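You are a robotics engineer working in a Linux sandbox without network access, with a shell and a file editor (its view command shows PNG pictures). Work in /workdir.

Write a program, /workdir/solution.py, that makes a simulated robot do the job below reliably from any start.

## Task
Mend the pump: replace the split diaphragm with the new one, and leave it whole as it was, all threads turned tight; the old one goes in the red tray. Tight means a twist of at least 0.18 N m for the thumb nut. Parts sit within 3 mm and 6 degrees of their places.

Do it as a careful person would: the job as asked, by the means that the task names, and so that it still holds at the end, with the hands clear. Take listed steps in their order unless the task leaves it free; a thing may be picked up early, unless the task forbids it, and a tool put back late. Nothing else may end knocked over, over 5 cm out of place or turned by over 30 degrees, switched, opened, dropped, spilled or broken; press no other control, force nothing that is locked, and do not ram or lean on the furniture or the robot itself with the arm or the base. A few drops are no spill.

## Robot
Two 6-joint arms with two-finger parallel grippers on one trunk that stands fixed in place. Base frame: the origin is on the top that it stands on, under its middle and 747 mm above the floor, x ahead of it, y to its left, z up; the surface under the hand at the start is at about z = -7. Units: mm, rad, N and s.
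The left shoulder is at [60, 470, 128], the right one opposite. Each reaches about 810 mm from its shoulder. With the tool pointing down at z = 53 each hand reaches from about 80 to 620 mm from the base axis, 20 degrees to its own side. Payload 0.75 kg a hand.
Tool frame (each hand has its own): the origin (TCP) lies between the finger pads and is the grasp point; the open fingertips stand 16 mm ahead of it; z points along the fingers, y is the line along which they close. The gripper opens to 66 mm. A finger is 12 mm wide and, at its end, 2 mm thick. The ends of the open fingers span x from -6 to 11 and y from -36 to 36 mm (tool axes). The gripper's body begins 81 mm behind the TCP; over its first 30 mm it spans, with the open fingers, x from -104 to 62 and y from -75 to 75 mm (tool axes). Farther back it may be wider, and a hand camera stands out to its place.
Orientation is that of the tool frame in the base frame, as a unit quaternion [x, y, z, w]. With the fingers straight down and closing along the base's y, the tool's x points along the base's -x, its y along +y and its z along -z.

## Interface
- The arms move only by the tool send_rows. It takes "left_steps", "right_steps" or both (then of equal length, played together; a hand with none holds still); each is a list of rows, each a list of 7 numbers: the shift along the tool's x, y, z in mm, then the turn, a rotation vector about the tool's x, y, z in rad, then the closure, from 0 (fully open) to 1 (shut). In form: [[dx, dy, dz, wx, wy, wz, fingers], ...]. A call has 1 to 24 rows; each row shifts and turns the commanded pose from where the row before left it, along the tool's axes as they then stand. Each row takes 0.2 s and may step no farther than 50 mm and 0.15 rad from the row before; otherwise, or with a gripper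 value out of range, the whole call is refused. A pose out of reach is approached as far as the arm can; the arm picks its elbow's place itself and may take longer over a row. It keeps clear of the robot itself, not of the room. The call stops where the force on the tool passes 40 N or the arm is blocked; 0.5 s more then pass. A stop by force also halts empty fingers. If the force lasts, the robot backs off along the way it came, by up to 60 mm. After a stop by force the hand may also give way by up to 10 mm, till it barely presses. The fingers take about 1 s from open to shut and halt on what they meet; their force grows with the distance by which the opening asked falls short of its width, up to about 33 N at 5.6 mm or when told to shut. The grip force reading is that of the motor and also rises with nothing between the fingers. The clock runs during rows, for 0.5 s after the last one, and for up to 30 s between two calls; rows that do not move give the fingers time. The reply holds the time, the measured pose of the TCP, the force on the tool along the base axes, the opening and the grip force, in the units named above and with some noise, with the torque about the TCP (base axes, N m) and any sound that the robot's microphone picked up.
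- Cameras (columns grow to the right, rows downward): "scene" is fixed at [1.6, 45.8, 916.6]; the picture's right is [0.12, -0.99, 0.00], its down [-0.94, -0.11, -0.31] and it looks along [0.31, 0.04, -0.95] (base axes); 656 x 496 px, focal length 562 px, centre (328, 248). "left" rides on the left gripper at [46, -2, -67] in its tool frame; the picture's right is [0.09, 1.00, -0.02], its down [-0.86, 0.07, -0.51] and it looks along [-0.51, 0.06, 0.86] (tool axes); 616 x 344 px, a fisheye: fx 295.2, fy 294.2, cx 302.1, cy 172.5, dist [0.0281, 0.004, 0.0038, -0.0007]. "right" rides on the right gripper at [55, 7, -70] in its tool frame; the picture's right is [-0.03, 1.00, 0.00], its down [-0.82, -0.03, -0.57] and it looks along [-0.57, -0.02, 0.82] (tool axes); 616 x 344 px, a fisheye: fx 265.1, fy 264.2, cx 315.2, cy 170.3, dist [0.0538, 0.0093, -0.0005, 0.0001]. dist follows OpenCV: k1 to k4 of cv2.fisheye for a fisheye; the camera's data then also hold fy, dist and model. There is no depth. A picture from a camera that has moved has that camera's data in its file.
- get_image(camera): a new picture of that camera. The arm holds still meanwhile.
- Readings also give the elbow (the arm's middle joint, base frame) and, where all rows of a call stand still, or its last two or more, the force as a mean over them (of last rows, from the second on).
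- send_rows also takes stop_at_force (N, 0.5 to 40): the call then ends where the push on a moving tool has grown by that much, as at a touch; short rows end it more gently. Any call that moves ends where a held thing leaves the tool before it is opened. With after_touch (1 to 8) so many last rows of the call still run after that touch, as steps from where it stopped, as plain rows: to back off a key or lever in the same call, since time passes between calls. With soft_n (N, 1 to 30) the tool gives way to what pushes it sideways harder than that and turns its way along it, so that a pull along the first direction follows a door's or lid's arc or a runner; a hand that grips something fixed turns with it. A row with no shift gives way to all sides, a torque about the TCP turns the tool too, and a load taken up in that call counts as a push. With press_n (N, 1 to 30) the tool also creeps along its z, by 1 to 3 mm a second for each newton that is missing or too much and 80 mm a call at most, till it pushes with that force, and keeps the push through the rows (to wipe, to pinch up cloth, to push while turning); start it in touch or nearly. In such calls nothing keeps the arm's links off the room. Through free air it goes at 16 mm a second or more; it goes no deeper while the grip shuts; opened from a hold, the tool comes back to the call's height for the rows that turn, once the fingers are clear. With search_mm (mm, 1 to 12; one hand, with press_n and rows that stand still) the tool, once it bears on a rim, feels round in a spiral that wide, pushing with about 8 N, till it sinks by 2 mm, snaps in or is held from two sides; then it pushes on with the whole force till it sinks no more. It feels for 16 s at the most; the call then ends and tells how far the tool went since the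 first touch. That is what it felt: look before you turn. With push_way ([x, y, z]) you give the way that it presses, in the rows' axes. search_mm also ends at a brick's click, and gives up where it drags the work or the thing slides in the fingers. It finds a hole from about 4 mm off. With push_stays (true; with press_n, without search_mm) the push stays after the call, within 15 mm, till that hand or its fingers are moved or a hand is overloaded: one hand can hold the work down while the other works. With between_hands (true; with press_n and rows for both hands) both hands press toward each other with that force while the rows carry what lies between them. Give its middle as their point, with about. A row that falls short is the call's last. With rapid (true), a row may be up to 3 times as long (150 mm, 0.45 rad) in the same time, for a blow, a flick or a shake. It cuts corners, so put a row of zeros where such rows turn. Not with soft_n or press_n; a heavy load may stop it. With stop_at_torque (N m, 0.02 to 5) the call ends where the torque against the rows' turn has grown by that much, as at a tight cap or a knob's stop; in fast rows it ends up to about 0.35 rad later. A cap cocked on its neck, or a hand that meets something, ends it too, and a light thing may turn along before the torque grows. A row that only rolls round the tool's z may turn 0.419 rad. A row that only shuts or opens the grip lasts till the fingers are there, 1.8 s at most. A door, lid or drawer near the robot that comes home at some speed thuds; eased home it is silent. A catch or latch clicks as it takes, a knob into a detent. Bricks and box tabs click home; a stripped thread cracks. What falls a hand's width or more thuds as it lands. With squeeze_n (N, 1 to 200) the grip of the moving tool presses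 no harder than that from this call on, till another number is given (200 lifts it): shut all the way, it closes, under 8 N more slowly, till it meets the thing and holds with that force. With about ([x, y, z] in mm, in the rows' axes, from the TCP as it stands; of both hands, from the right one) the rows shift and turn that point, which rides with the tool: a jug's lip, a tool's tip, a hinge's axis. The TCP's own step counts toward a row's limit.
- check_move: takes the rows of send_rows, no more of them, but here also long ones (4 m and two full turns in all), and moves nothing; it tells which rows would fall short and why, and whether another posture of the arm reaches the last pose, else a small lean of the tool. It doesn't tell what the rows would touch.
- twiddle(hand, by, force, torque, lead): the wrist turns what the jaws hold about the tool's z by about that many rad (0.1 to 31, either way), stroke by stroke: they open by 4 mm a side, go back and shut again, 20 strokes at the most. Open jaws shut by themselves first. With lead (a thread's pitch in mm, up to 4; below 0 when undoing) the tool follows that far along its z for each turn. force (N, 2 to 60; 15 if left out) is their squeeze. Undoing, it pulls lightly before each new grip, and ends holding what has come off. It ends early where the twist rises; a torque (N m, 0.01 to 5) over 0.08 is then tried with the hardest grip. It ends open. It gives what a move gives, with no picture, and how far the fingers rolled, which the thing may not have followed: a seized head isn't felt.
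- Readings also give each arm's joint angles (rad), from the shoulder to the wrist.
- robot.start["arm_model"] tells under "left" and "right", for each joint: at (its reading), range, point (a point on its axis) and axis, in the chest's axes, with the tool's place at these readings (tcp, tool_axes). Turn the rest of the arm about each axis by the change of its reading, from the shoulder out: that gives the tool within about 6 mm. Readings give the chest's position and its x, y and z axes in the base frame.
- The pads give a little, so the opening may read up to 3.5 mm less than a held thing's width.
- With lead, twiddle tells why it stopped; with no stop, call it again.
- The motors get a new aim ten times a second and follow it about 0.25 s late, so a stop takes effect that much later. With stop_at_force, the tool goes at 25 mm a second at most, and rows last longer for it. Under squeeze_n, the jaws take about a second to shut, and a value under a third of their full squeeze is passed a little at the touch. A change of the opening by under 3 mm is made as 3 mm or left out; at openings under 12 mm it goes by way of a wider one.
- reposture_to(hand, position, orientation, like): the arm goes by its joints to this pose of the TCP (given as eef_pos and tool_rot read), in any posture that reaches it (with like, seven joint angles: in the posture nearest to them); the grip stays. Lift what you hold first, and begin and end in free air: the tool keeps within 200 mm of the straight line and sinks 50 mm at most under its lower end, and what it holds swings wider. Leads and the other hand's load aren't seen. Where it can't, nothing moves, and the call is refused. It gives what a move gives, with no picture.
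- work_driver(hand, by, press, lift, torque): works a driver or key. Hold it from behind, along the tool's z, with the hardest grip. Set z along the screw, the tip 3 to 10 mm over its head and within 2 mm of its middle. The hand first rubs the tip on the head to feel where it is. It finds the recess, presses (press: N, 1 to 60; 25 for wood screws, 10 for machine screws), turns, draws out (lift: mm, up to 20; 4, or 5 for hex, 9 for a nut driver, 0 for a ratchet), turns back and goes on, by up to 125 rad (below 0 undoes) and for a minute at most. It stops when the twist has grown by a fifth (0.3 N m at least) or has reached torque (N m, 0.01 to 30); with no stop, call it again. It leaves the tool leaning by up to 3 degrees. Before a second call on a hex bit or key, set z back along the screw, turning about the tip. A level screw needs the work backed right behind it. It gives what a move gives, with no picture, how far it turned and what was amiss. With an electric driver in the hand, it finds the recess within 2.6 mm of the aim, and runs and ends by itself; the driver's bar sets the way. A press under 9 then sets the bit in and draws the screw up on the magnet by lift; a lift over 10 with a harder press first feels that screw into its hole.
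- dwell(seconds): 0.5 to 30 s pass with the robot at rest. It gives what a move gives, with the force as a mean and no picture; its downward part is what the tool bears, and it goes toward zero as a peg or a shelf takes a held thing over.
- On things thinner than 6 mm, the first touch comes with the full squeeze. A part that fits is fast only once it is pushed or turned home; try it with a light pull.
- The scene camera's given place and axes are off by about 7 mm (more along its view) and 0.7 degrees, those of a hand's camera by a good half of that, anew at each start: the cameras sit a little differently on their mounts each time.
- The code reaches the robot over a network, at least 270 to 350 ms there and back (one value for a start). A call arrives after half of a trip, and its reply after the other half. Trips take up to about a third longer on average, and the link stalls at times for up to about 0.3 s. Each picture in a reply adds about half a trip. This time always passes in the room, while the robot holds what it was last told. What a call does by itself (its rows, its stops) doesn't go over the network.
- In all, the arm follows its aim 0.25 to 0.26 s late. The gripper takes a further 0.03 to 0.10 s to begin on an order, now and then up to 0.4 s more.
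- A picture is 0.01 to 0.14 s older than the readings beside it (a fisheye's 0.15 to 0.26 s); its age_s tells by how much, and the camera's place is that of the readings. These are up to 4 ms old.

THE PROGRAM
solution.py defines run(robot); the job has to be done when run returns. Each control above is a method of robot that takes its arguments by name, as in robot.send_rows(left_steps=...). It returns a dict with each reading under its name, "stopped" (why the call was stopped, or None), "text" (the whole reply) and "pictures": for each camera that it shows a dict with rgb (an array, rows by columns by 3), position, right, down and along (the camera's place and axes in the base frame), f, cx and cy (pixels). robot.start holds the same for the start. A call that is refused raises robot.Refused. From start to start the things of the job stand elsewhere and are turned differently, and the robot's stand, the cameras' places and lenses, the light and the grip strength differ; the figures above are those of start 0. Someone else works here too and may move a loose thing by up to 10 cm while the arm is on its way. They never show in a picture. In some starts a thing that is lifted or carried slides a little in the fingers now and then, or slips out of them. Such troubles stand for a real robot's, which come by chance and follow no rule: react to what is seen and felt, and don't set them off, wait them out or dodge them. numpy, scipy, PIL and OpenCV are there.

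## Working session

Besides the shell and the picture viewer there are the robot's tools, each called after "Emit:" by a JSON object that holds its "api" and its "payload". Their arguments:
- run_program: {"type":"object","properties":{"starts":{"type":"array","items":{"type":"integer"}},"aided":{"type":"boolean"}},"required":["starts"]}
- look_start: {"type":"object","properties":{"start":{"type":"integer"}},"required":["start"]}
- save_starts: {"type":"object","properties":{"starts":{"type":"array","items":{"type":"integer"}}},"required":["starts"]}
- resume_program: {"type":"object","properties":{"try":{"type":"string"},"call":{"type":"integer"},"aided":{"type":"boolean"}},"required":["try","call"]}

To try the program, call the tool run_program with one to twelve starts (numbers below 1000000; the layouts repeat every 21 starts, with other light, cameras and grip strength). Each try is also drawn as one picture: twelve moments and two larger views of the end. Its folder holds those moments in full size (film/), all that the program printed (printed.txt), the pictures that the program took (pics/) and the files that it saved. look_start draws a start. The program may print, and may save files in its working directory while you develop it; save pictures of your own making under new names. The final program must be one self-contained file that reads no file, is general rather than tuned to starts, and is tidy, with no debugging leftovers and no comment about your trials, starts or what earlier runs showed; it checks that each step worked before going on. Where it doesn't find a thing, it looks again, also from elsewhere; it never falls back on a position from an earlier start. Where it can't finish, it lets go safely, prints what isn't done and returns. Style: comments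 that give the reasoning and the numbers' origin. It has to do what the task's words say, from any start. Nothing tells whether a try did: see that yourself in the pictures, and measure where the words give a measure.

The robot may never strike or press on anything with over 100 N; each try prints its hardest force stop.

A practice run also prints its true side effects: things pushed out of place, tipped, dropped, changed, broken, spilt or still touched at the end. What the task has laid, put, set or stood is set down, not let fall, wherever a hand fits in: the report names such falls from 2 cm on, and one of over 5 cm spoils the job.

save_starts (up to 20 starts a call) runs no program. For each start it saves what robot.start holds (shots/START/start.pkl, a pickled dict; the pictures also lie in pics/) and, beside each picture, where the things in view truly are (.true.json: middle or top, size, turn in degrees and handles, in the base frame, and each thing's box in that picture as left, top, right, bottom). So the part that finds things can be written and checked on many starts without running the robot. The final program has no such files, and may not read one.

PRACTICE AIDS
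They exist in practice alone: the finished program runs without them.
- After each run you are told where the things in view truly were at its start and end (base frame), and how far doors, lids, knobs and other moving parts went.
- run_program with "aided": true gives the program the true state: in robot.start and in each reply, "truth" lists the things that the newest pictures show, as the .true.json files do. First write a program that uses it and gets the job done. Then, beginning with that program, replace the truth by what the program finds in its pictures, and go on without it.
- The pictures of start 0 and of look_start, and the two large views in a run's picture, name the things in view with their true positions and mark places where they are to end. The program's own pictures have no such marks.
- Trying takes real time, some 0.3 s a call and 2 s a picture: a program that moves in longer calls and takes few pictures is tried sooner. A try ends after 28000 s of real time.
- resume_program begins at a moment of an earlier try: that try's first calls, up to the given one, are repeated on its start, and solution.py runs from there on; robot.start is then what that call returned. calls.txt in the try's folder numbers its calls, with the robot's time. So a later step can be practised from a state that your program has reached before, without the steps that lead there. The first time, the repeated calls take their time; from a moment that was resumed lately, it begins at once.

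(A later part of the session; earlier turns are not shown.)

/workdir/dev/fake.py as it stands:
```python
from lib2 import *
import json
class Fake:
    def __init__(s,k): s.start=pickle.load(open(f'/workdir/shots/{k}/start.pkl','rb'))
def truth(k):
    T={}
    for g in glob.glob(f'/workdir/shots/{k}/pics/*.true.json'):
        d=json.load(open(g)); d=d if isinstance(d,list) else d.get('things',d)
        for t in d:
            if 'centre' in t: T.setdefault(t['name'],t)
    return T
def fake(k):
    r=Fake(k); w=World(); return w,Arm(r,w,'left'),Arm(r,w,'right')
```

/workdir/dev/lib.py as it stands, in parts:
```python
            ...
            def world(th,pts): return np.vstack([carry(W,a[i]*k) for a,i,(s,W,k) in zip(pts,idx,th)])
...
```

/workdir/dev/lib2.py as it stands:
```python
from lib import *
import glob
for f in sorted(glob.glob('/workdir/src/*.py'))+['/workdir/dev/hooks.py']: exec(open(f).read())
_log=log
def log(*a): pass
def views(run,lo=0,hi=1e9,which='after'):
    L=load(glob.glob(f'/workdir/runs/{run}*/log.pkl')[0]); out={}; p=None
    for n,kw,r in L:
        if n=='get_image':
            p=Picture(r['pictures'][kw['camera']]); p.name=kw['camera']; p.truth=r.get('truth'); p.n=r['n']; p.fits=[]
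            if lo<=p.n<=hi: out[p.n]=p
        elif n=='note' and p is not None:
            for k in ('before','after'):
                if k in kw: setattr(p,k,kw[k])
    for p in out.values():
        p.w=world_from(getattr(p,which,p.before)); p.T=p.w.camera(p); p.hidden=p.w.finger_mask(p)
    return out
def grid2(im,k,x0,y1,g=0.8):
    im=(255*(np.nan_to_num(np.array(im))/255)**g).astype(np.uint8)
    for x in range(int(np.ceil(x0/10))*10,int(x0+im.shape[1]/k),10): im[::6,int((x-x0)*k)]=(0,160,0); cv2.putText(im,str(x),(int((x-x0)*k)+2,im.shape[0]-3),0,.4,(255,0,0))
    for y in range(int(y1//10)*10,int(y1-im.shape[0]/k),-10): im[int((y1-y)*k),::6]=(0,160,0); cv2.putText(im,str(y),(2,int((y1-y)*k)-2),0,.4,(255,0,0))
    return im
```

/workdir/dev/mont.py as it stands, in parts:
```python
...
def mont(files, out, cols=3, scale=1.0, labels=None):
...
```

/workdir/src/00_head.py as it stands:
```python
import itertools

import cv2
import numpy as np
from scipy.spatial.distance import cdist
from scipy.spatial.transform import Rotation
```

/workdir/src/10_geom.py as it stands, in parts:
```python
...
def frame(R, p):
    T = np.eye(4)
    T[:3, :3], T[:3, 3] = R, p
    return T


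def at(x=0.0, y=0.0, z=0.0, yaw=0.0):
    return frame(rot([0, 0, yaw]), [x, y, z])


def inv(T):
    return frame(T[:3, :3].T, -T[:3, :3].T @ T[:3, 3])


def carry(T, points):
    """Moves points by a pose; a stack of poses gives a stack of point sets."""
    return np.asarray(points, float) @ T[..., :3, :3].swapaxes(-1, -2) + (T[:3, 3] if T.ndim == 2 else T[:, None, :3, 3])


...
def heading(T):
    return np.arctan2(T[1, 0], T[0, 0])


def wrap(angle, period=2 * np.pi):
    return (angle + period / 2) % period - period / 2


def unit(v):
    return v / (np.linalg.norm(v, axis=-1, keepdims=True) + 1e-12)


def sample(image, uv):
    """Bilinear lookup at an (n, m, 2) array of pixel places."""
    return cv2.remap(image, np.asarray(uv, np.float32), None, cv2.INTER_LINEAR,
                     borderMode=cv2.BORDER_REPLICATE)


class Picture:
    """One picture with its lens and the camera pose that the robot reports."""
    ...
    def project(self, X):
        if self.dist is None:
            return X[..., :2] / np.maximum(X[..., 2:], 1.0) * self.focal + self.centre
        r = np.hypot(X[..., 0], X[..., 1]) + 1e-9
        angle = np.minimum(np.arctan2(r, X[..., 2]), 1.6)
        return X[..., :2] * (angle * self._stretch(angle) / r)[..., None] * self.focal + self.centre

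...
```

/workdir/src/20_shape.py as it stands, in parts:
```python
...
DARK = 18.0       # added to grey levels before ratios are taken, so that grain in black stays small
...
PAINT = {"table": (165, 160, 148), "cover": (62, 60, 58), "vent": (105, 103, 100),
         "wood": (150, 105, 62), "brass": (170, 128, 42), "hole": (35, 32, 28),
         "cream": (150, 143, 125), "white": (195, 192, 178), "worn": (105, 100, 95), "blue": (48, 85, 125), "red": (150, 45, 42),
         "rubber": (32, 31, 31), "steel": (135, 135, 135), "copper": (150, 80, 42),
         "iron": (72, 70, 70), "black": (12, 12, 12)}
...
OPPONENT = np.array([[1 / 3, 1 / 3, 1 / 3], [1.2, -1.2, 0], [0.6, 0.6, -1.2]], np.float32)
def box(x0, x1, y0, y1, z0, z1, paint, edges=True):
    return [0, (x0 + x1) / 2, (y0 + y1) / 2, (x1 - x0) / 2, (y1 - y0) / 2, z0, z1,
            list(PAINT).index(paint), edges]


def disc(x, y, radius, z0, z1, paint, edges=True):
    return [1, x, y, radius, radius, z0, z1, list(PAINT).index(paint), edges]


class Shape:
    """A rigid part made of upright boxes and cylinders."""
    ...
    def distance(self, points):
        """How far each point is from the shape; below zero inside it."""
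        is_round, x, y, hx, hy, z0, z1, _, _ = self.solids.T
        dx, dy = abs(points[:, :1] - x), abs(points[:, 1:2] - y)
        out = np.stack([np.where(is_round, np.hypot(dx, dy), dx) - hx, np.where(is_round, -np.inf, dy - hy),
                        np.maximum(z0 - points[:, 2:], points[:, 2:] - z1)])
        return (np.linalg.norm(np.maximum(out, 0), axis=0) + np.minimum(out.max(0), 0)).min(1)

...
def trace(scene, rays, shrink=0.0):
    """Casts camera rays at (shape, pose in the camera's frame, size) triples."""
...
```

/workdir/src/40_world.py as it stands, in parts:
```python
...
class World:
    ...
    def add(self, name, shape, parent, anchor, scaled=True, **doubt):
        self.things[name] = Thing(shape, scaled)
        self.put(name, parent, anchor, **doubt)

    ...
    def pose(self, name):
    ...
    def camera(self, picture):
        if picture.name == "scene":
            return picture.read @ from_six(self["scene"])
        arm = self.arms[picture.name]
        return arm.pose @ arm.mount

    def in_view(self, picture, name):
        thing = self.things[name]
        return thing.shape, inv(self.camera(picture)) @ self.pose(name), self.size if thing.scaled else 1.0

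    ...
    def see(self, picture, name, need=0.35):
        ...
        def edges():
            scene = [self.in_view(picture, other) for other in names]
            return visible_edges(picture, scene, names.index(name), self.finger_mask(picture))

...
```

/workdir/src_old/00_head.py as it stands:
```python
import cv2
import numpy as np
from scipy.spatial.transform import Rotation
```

View /workdir/view/a.jpg

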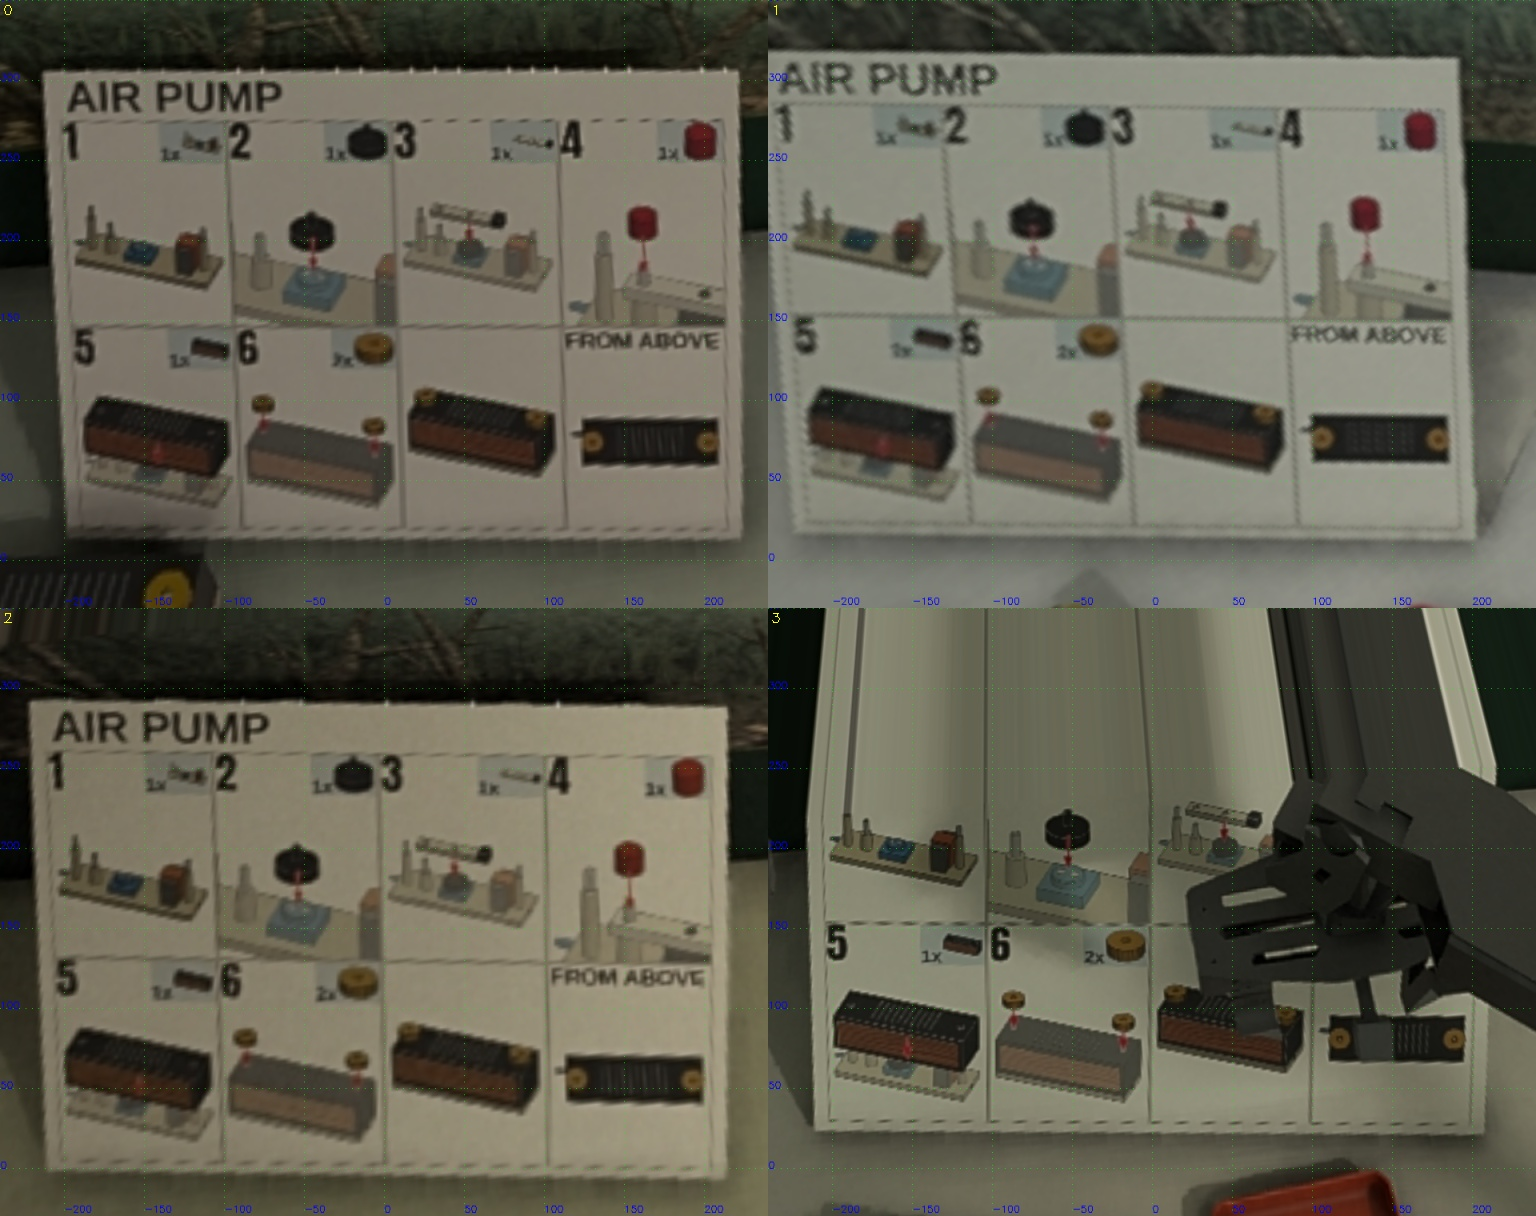

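```bash
cd /workdir && cat > src/30_parts.py <<'E'
# ---------------------------------------------------------------- the things, in mm at size 1
# Measured from hand-camera pictures. The pump's x runs from its nozzle to its coil.

STUD_X, STUD_TOP, DECK, ROOF = 68.0, 72.0, 12.0, 61.0
PITCH, THREAD = 1.0, 5.2           # of the studs: rise per turn, and the length that a nut engages
STUDS = {"near nut": -STUD_X, "far nut": STUD_X}

COVER = Shape([box(-80, 80, -28.6, 28.6, 0, 49, "cover"), box(-75.5, 75.5, -29, 29, 5.5, 42.5, "wood")]
              + [disc(x, 0, 3.7, 48.9, 49.05, "black") for x in STUDS.values()]
              + [box(x - 1.25, x + 1.25, -18, 18, 49, 49.4, "vent") for x in range(-36, 37, 8)], 3.0)
NUT = Shape([disc(0, 0, 12.4, 0, 13, "brass"), disc(0, 0, 3.3, 12.9, 13.05, "hole")])
CHASSIS = Shape([box(37.7, 60.1, -9.3, 9.3, DECK, 48.9, "copper"), box(40, 57.7, -19.85, 19.85, DECK, 46, "iron"),
                 box(-24.9, 6.6, -15.75, 15.75, DECK, 22, "blue"), disc(-9, 0, 11, 22, 27.8, "blue"),
                 disc(-13.5, 0, 3, 27.7, 28, "white"), disc(-4.5, 0, 3, 27.7, 28, "white"),
                 box(-79, 79, -29, 29, 4, DECK, "cream"), box(-92, -79, -3, 3, 5, 11, "blue", False),
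                 disc(-45, 0, 6.4, DECK, 34, "cream"), disc(-45, 0, 3.0, 34, 52.4, "steel")]
                + [disc(x, 0, 4.5, DECK, 56.1, "cream") for x in STUDS.values()]
                + [disc(x, 0, 2.7, 56.1, 71, "steel") for x in STUDS.values()], 2.5)
KEEPER = Shape([disc(0, 0, 8, 0, 13.5, "red")])
LEVER = Shape([box(29, 41.9, -7.9, 7.9, 0, 13.7, "cover"), box(-44.5, 29, -7.9, 7.9, 0, 8, "white"),
               disc(0, 0, 3.9, 7.9, 8.05, "hole"), disc(-36, 0, 3.9, 7.9, 8.05, "hole")])
OLD, NEW = (Shape([disc(0, 0, 14.4, 0, 10.4, paint), disc(0, 0, 2.9, 10.4, 22, paint)])
            for paint in ("worn", "rubber"))
TRAY = Shape([box(-55, 55, -45, 45, 0, 4, "red", False)]
             + [box(x - 3, x + 3, -47, 47, 0, 21, "red") for x in (-54, 54)]
             + [box(-57, 57, y - 3, y + 3, 0, 21, "red") for y in (-44, 44)], 4.0)
# The leaflet is an A3 sheet that leans back at 62 degrees from its foot; here a flight of steps.
LEAFLET = Shape([box(-215, 215, 0.53 * z, 195, 0, z + 30, "cream") for z in range(0, 270, 30)])
# The camera's pole, and each arm's base plate and shoulder, in the base frame.
STAND = Shape([disc(0, 0, 52, 0, 60, "iron"), disc(0, 0, 38, 0, 115, "iron"), disc(0, 0, 20, 0, 800, "iron")]
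              + [solid for y in (-470, 470) for solid in (box(-150, 165, y - 105, y + 105, 0, 15, "iron"),
                                                          disc(60, y, 80, 0, 170, "iron"))])


class Part(NamedTuple):
    shape: Shape
    seat: tuple                    # where its foot sits in the pump
    entry: float                   # the height of its foot when it meets what it goes over
    across: float                  # its width where it is gripped
    tips: float                    # how far above its foot the fingertips are then
    is_round: bool = True


PARTS = {"old diaphragm": Part(OLD, (-9, 0, 22), 28.0, 28.8, 3.0),
         "new diaphragm": Part(NEW, (-9, 0, 22), 28.0, 5.8, 13.0),      # by the stem: its body squashes
         "lever": Part(LEVER, (-9, 0, 34), 52.4, 15.8, 2.0, False),
         "keeper": Part(KEEPER, (-45, 0, 42), 52.4, 16.0, 3.0),
         "cover": Part(COVER, (0, 0, DECK), STUD_TOP - 46.2, 58.0, 33.0, False),
         **{name: Part(NUT, (x, 0, ROOF), STUD_TOP, 24.8, 3.0) for name, x in STUDS.items()}}

# Patches of colour by which each thing is first found.
MARKS = {name: part.shape.solids[:2 if name == "lever" else 1] for name, part in PARTS.items()}
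MARKS.update({"pump": CHASSIS.solids[:3], "tray": [box(-55, 55, -45, 45, 0, 14, "red")],
              "leaflet": [box(x - 40, x + 40, 22, 36, 35, 54, "cover") for x in (-152, 52, 157)]})

# One finger's outline in the tool frame, y counted outward from the gripping face.
FINGER = np.array([(-19.1, 4.83, -31.8), (-1.6, 0, 16.1), (8.3, 0, 16.1), (8.3, 1.8, 16.1),
                   (15.85, 18.4, -21.8)])
FINGER_ROOT = np.array([(23, 23, -30), (23, 90, -30), (-24, 90, -66), (-26, 6, -60)])
TIP = 16.0
# The hand as balls (x, y, z, radius) in the tool frame, for keeping clear of things.
FINGER_BALLS = np.array([(0.5, 2, 12.5, 3.5), (6, 2, 12.5, 3.5), (-1.5, 4, 4, 4.5), (6.5, 4, 4, 4.5),
                         (-4, 7, -7, 6), (7.5, 7, -7, 6), (-8, 11, -21, 9), (8, 11, -21, 9),
                         (-15, 15, -43, 14), (15, 15, -43, 14)])
BODY_BALLS = np.array([(x, y, -77, 19) for x in (-6, 14) for y in (-62, -38, -13, 13, 38, 62)]
                      + [(-6, 0, -110, 36), (-52, 0, -122, 22), (-73, 0, -115, 30), (-96, 0, -108, 28),
                         (0, 0, -155, 32), (0, 0, -200, 36)])
FOREARM = np.array([(back, 34) for back in range(45, 300, 45)])     # from the wrist back; radius


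E
cat > src/45_search.py <<'E'
# ---------------------------------------------------------------- finding things by their colours

CELL = 2.0                                                  # mm, of maps of the table
GROUND = np.stack(np.meshgrid(np.arange(-40, 620, CELL), np.arange(-420, 660, CELL), indexing="ij"), -1)


def tint_of(rgb):
    """Brightness and colour relative to the table's."""
    return np.log((rgb + DARK) / (np.array(PAINT["table"]) + DARK)) @ OPPONENT.T


class Plan:
    """A picture laid out as a map of the table."""

    def __init__(self, world, picture):
        self.world, self.picture, self.view = world, picture, inv(world.camera(picture))
        uv = np.stack(np.meshgrid(*(np.arange(1.5, n, 4) for n in picture.size)), -1)
        rays = picture.rays(uv.reshape(-1, 2))
        fixed = [world.in_view(picture, name) for name in ("stand", "leaflet") if name in world.things]
        seen = (picture.inside(uv.reshape(-1, 2)) & np.isinf(trace(fixed, rays)[0])
                & ~world.hidden_by_arms(picture)(uv.reshape(-1, 2), 2000 * rays))
        self.seen = cv2.resize(seen.reshape(uv.shape[:2]).astype(np.float32), tuple(picture.size))
        # Most of the ground between the arms is bare table, which gives the light's colour.
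        between = (self.flat(self.seen) > 0.9) & (GROUND[..., 0] < 450) & (abs(GROUND[..., 1] - 80) < 420)
        colours = self.flat(picture.rgb)[between] if between.any() else picture.rgb.reshape(-1, 3)
        table = np.median(colours[colours.sum(1) >= np.percentile(colours.sum(1), 25)], 0)
        self.tint = tint_of(cv2.GaussianBlur(picture.rgb, (0, 0), 0.8) * PAINT["table"] / table).astype(np.float32)

    def flat(self, image, height=0.0):
        X = carry(self.view, np.dstack([GROUND, np.full(GROUND.shape[:2], self.world.table + height)]))
        return sample(image, np.clip(self.picture.project(X), -9, 999))

    def likeness(self, paint):
        """0 where the picture looks like table or another paint, 1 where it looks like this one."""
        wanted = tint_of(np.array(PAINT[paint]))
        along = np.maximum(self.tint @ unit(wanted), 0)
        purity = along / (np.linalg.norm(self.tint, axis=2) + 1e-6)
        return (np.minimum(along / np.linalg.norm(wanted) / 0.8, 1) * purity ** 4 * self.seen).astype(np.float32)

    def search(self, marks, headings, centre, radius):
        """The likeliest poses for a thing: each mark's paint inside it, and none in a ring round it."""
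        maps = [self.flat(self.likeness(list(PAINT)[int(mark[7])]), mark[6]) for mark in marks]
        cells = int(max(np.hypot(abs(m[1]) + m[3], abs(m[2]) + m[4]) + 45 for m in marks) / CELL)
        around = CELL * np.mgrid[-cells:cells + 1, -cells:cells + 1, :1].reshape(3, -1).T
        scores = np.zeros((len(headings),) + GROUND.shape[:2], np.float32)
        for score, yaw in zip(scores, headings):
            for mark, like in zip(marks, maps):
                out = Shape([[*mark[:5], -999, 999, 0, 0]]).distance(carry(at(yaw=-yaw), around))
                side = 3 + 0.5 * (mark[6] - mark[5])         # seen at a slant, its side shows too
                inside, ring = out < 0, (out > side) & (out < side + 6)
                kernel = (inside / inside.sum() - ring / ring.sum()).reshape(2 * cells + 1, -1)
                score += cv2.filter2D(like, -1, kernel, borderType=cv2.BORDER_CONSTANT) / len(marks)
        best = scores.max(0) * (np.linalg.norm(GROUND - centre, axis=2) < radius)
        for _ in range(4):
            cell = np.unravel_index(best.argmax(), best.shape)
            if best[cell] < 0.2:
                return
            log("search", best[cell], GROUND[cell], np.degrees(headings[scores[:, cell[0], cell[1]].argmax()]))  #DEV
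            yield best[cell], at(*GROUND[cell], 0, headings[scores[:, cell[0], cell[1]].argmax()])
            best[np.linalg.norm(GROUND - GROUND[cell], axis=2) < 25] = 0

    def bare(self):
        """Where the table is seen to be bare."""
        plain = (np.linalg.norm(self.tint[..., 1:], axis=2) < 0.22) & (self.tint[..., 0] > -0.6)
        return self.flat(plain * self.seen) > 0.5


E
sed -i 's/finger_mask/hidden_by_arms/g' src/40_world.py dev/lib2.py; sed -i 's/"worn": (105, 100, 95)/"worn": (108, 104, 98)/' src/20_shape.py
cat > dev/an18.py <<'E'
from fake import *
ims=[]
for k in range(20):
    w,L,R=fake(k); p=Picture(L.robot.start['pictures']['scene']); p.name='scene'; p.fits=[]; T=truth(k); t0=time.time()
    w.add('stand',STAND,'table',np.eye(4),False); o=[]
    closed=[box(-80,80,-29,29,12,61,'cover')]+[disc(x,0,12.4,61,74,'brass') for x in (-68,68)]
    for n,key,marks,H in (('leaflet','air pump leaflet',MARKS['leaflet'],np.arange(-126,-53,3)),('pump','pump cover',closed,np.arange(-180,0,4)),('tray','red tray',MARKS['tray'],np.arange(0,180,10)),('new','new diaphragm',MARKS['new diaphragm'],[0])):
        if n in('leaflet','pump'): P=Plan(w,p)
        c=list(P.search(marks,np.radians(H),(300,100),900))
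        if n=='leaflet' and c: w.add(n,LEAFLET,'table',c[0][1],False)
        e=(carry(c[0][1],[0,96*(n=='leaflet'),0])[:2]-T[key]['centre'][:2]).round() if key in T and c else '?'
        o.append(f"{n} {[round(float(a),2) for a,_ in c[:3]]} {e} {wrap(np.degrees(heading(c[0][1]))-T[key]['yaw'],180) if key in T and c and n!='new' else 0:.0f}")
        if c: o[-1]+=''; ims.append(None) if 0 else 0; p.__dict__.setdefault('pts',[]).append(c[0][1][:2,3])
    print(k,*o,'%.1fs'%(time.time()-t0),L.pose[:3,3].round(),R.pose[:3,3].round(),sep=' | ',flush=True)
    im=P.flat(p.rgb)[...,::-1].astype(np.uint8); im[~P.bare()]//=np.array([1,2,1],np.uint8); im=np.ascontiguousarray(im[::-1,::-1])
    for a in p.pts: cv2.circle(im,(int((660-a[1])/2),int((620-a[0])/2)),4,(0,255,0),-1)
    ims.append(im)
mont(ims,'/workdir/view/a.jpg',4,.9)
E
cd dev && python3 an18.py
```

```text
Traceback (most recent call last):
  File "/workdir/dev/an18.py", line 1, in <module>
    from fake import *
  File "/workdir/dev/fake.py", line 1, in <module>
    from lib2 import *
  File "/workdir/dev/lib2.py", line 3, in <module>
    for f in sorted(glob.glob('/workdir/src/*.py'))+['/workdir/dev/hooks.py']: exec(open(f).read())
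                                                                               ~~~~^^^^^^^^^^^^^^^^
  File "<string>", line 35, in <module>
NameError: name 'NamedTuple' is not defined
```

View /workdir/view/a.jpg

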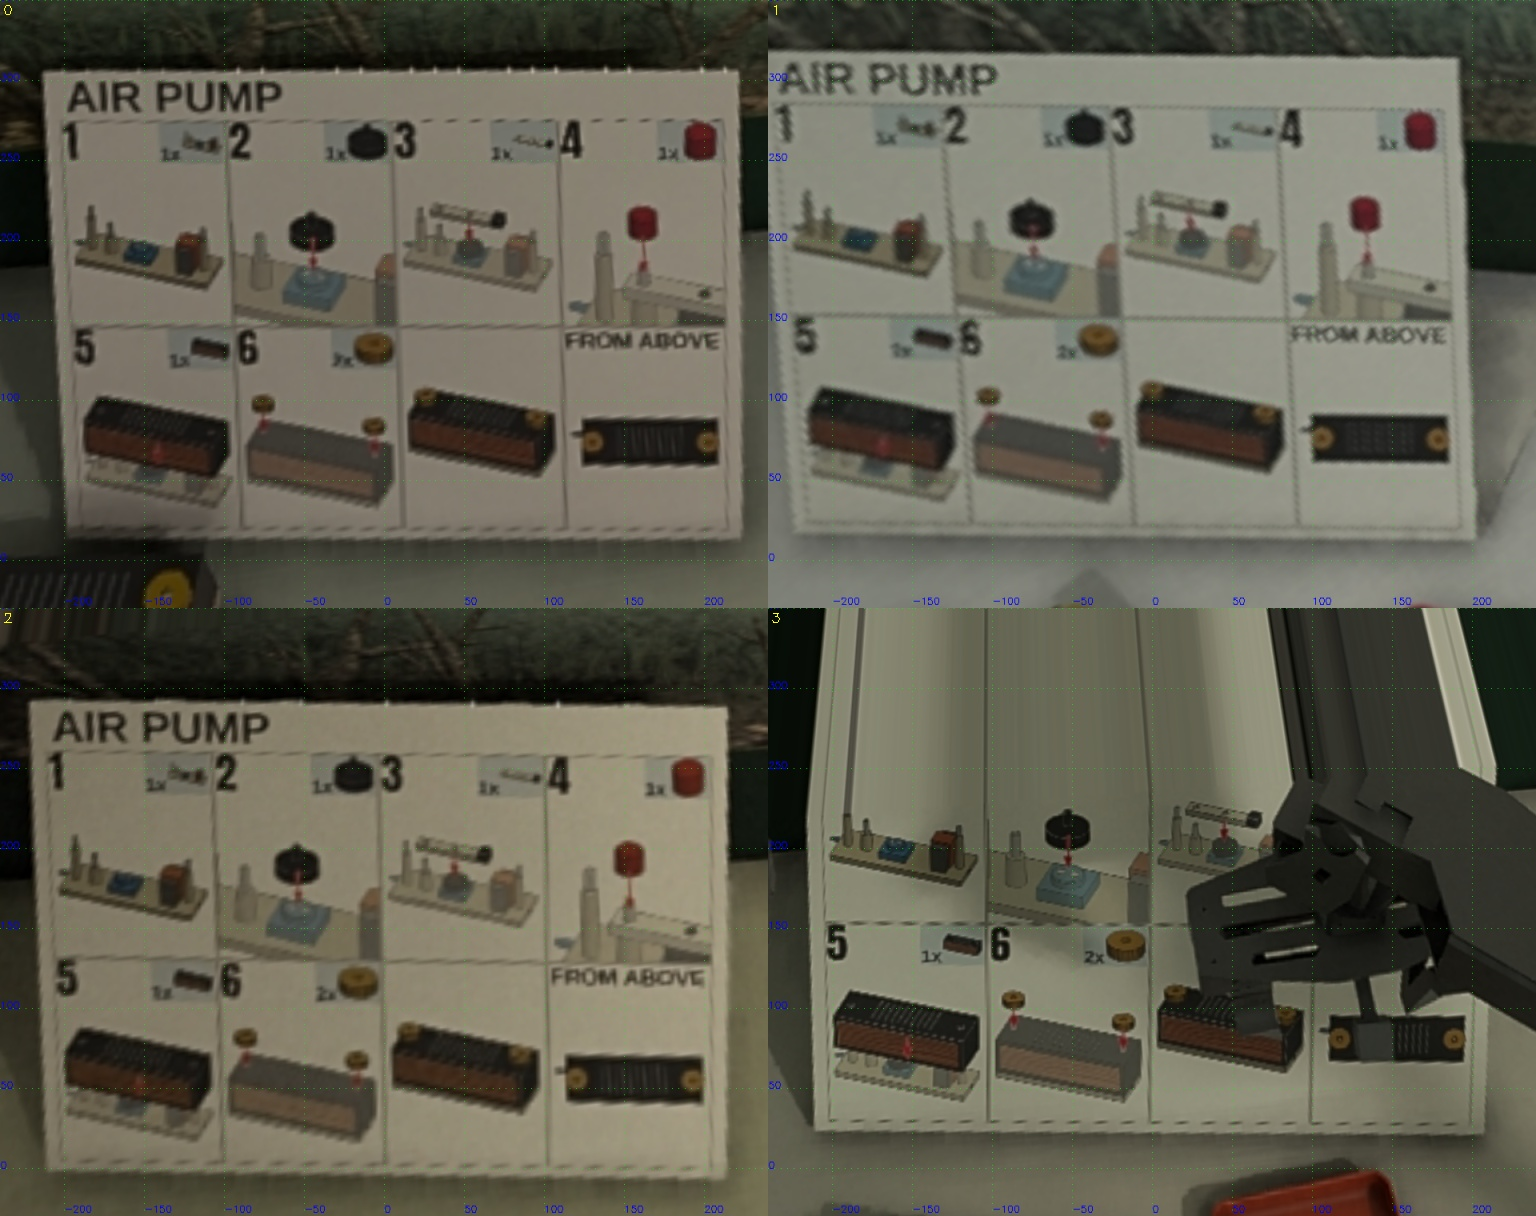

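```bash
cd /workdir && sed -i 's/^import itertools$/import itertools\nfrom typing import NamedTuple/' src/00_head.py && cd dev && python3 an18.py
```

```text
0 | leaflet [0.44, 0.41, 0.37] [ 88. 389.] 11 | pump [0.57, 0.37, 0.35] [-6.  4.] -2 | tray [0.78, 0.48, 0.48] [-7.  3.] 0 | new [0.82, 0.74, 0.71] [-5.  1.] 0 | 2.3s | [323. 146. 245.] | [ 336. -111.  215.]
1 | leaflet [0.48, 0.36, 0.35] [ 29. -10.] -5 | pump [0.75, 0.46, 0.43] [5. 3.] 0 | tray [0.76, 0.49, 0.48] [5. 0.] -3 | new [0.67, 0.61, 0.6] [6. 3.] 0 | 2.2s | [249. 337. 338.] | [290.   4. 218.]
2 | leaflet [0.5, 0.42, 0.4] ? 0 | pump [0.52, 0.39, 0.28] ? 0 | tray [0.75, 0.5, 0.48] ? 0 | new [0.7, 0.63, 0.57] ? 0 | 2.2s | [364. 207. 215.] | [ 325. -141.  257.]
3 | leaflet [0.45, 0.44, 0.41] [-15. -58.] -18 | pump [0.7, 0.39, 0.38] [-10.   5.] 0 | tray [0.84, 0.55, 0.5] [-11.   6.] -5 | new [0.73, 0.65, 0.58] [150. 154.] 0 | 2.2s | [318. 157. 268.] | [344. -83. 214.]
4 | leaflet [0.39, 0.38, 0.35] [ 79. 266.] 6 | pump [0.5, 0.38, 0.35] [-4. 16.] 1 | tray [0.4, 0.34, 0.3] [-22.  15.] 5 | new [0.79, 0.78, 0.63] [ 136. -249.] 0 | 2.1s | [317. 159. 262.] | [283. -64. 255.]
5 | leaflet [0.37, 0.35, 0.34] [ -69. -170.] -21 | pump [0.56, 0.41, 0.41] [-3. -6.] -1 | tray [0.83, 0.52, 0.51] [-2. -5.] -1 | new [0.75, 0.72, 0.66] [3. 2.] 0 | 2.2s | [310. 173. 265.] | [ 337. -106.  219.]
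6 | leaflet [0.52, 0.45, 0.43] ? 0 | pump [0.57, 0.41, 0.4] ? 0 | tray [0.84, 0.58, 0.58] ? 0 | new [0.69, 0.57, 0.54] ? 0 | 2.2s | [296. 195. 274.] | [282. -71. 271.]
7 | leaflet [0.46, 0.43, 0.41] [ 64. 185.] -12 | pump [0.63, 0.38, 0.35] [15.  2.] -1 | tray [0.84, 0.52, 0.48] [17.  0.] -4 | new [0.79, 0.63, 0.61] [16.  2.] 0 | 2.1s | [347. 235. 251.] | [ 335. -114.  214.]
8 | leaflet [0.69, 0.56, 0.54] [ 22. -10.] -0 | pump [0.54, 0.43, 0.36] [  5. -13.] -1 | tray [0.53, 0.48, 0.42] ? 0 | new [0.77, 0.67, 0.65] [247. 304.] 0 | 2.1s | [304. 375. 252.] | [ 395. -470.  204.]
9 | leaflet [0.45, 0.45, 0.44] [-33. 201.] -3 | pump [0.75, 0.47, 0.46] [-2.  5.] 0 | tray [0.83, 0.54, 0.51] [1. 3.] -5 | new [0.8, 0.66, 0.6] [-1.  4.] 0 | 2.0s | [342. 240. 225.] | [343. -86. 222.]
10 | leaflet [0.49, 0.38, 0.35] ? 0 | pump [0.69, 0.41, 0.4] ? 0 | tray [0.83, 0.58, 0.53] ? 0 | new [0.78, 0.57, 0.53] ? 0 | 2.1s | [311. 317. 343.] | [289. -26. 243.]
11 | leaflet [0.62, 0.46, 0.42] ? 0 | pump [0.52, 0.37, 0.33] ? 0 | tray [0.8, 0.5, 0.48] ? 0 | new [0.77, 0.72, 0.65] ? 0 | 2.0s | [308. 176. 257.] | [349. -60. 216.]
12 | leaflet [0.53, 0.45, 0.4] [40. -7.] -8 | pump [0.59, 0.47, 0.38] [ 1. -1.] -1 | tray [0.9, 0.58, 0.55] [ 1. -8.] -6 | new [0.8, 0.63, 0.6] [9. 4.] 0 | 2.0s | [322. 150. 226.] | [ 333. -123.  226.]
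13 | leaflet [0.51, 0.41, 0.38] [-265.  245.] 18 | pump [0.2] [ 170. -358.] -84 | tray [0.84, 0.63, 0.6] [14. 13.] 0 | new [0.86, 0.61, 0.57] [-330.  303.] 0 | 2.0s | [341. 295. 288.] | [350. -54. 221.]
14 | leaflet [0.55, 0.54, 0.53] [ 177. -320.] -4 | pump [0.74, 0.49, 0.39] [10. 19.] -2 | tray [0.82, 0.59, 0.57] ? 0 | new [0.84, 0.65, 0.62] [11. 19.] 0 | 2.1s | [301. 292. 348.] | [ 396. -470.  204.]
15 | leaflet [0.49, 0.39, 0.38] ? 0 | pump [0.44, 0.41, 0.36] ? 0 | tray [0.47, 0.4, 0.38] ? 0 | new [0.77, 0.7, 0.67] ? 0 | 2.2s | [348. 233. 216.] | [344. -83. 215.]
16 | leaflet [0.37, 0.36, 0.33] [-115.   19.] -26 | pump [0.25, 0.22, 0.21] [ 230. -423.] -85 | tray [0.24, 0.24, 0.23] [-97. 454.] -56 | new [0.78, 0.73, 0.55] [ 9. -7.] 0 | 2.1s | [297. 193. 261.] | [280. -75. 265.]
17 | leaflet [0.43, 0.41, 0.38] [-28. 626.] 33 | pump [0.71, 0.48, 0.43] [ 3. -3.] 0 | tray [0.71, 0.48, 0.48] [-2. -6.] 0 | new [0.68, 0.67, 0.64] [  81. -556.] 0 | 2.2s | [299. 191. 280.] | [ 328. -134.  223.]
18 | leaflet [0.47, 0.44, 0.41] ? 0 | pump [0.32, 0.3, 0.3] ? 0 | tray [0.35, 0.28, 0.25] ? 0 | new [0.71, 0.64, 0.63] ? 0 | 2.1s | [325. 142. 274.] | [ 337. -109.  240.]
19 | leaflet [0.73, 0.52, 0.52] [ 7. -3.] -1 | pump [0.61, 0.38, 0.35] [-6. -2.] 0 | tray [0.94, 0.58, 0.57] ? 0 | new [0.76, 0.62, 0.57] [-344.  239.] 0 | 2.0s | [389. 422. 258.] | [ 395. -470.  204.]
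```

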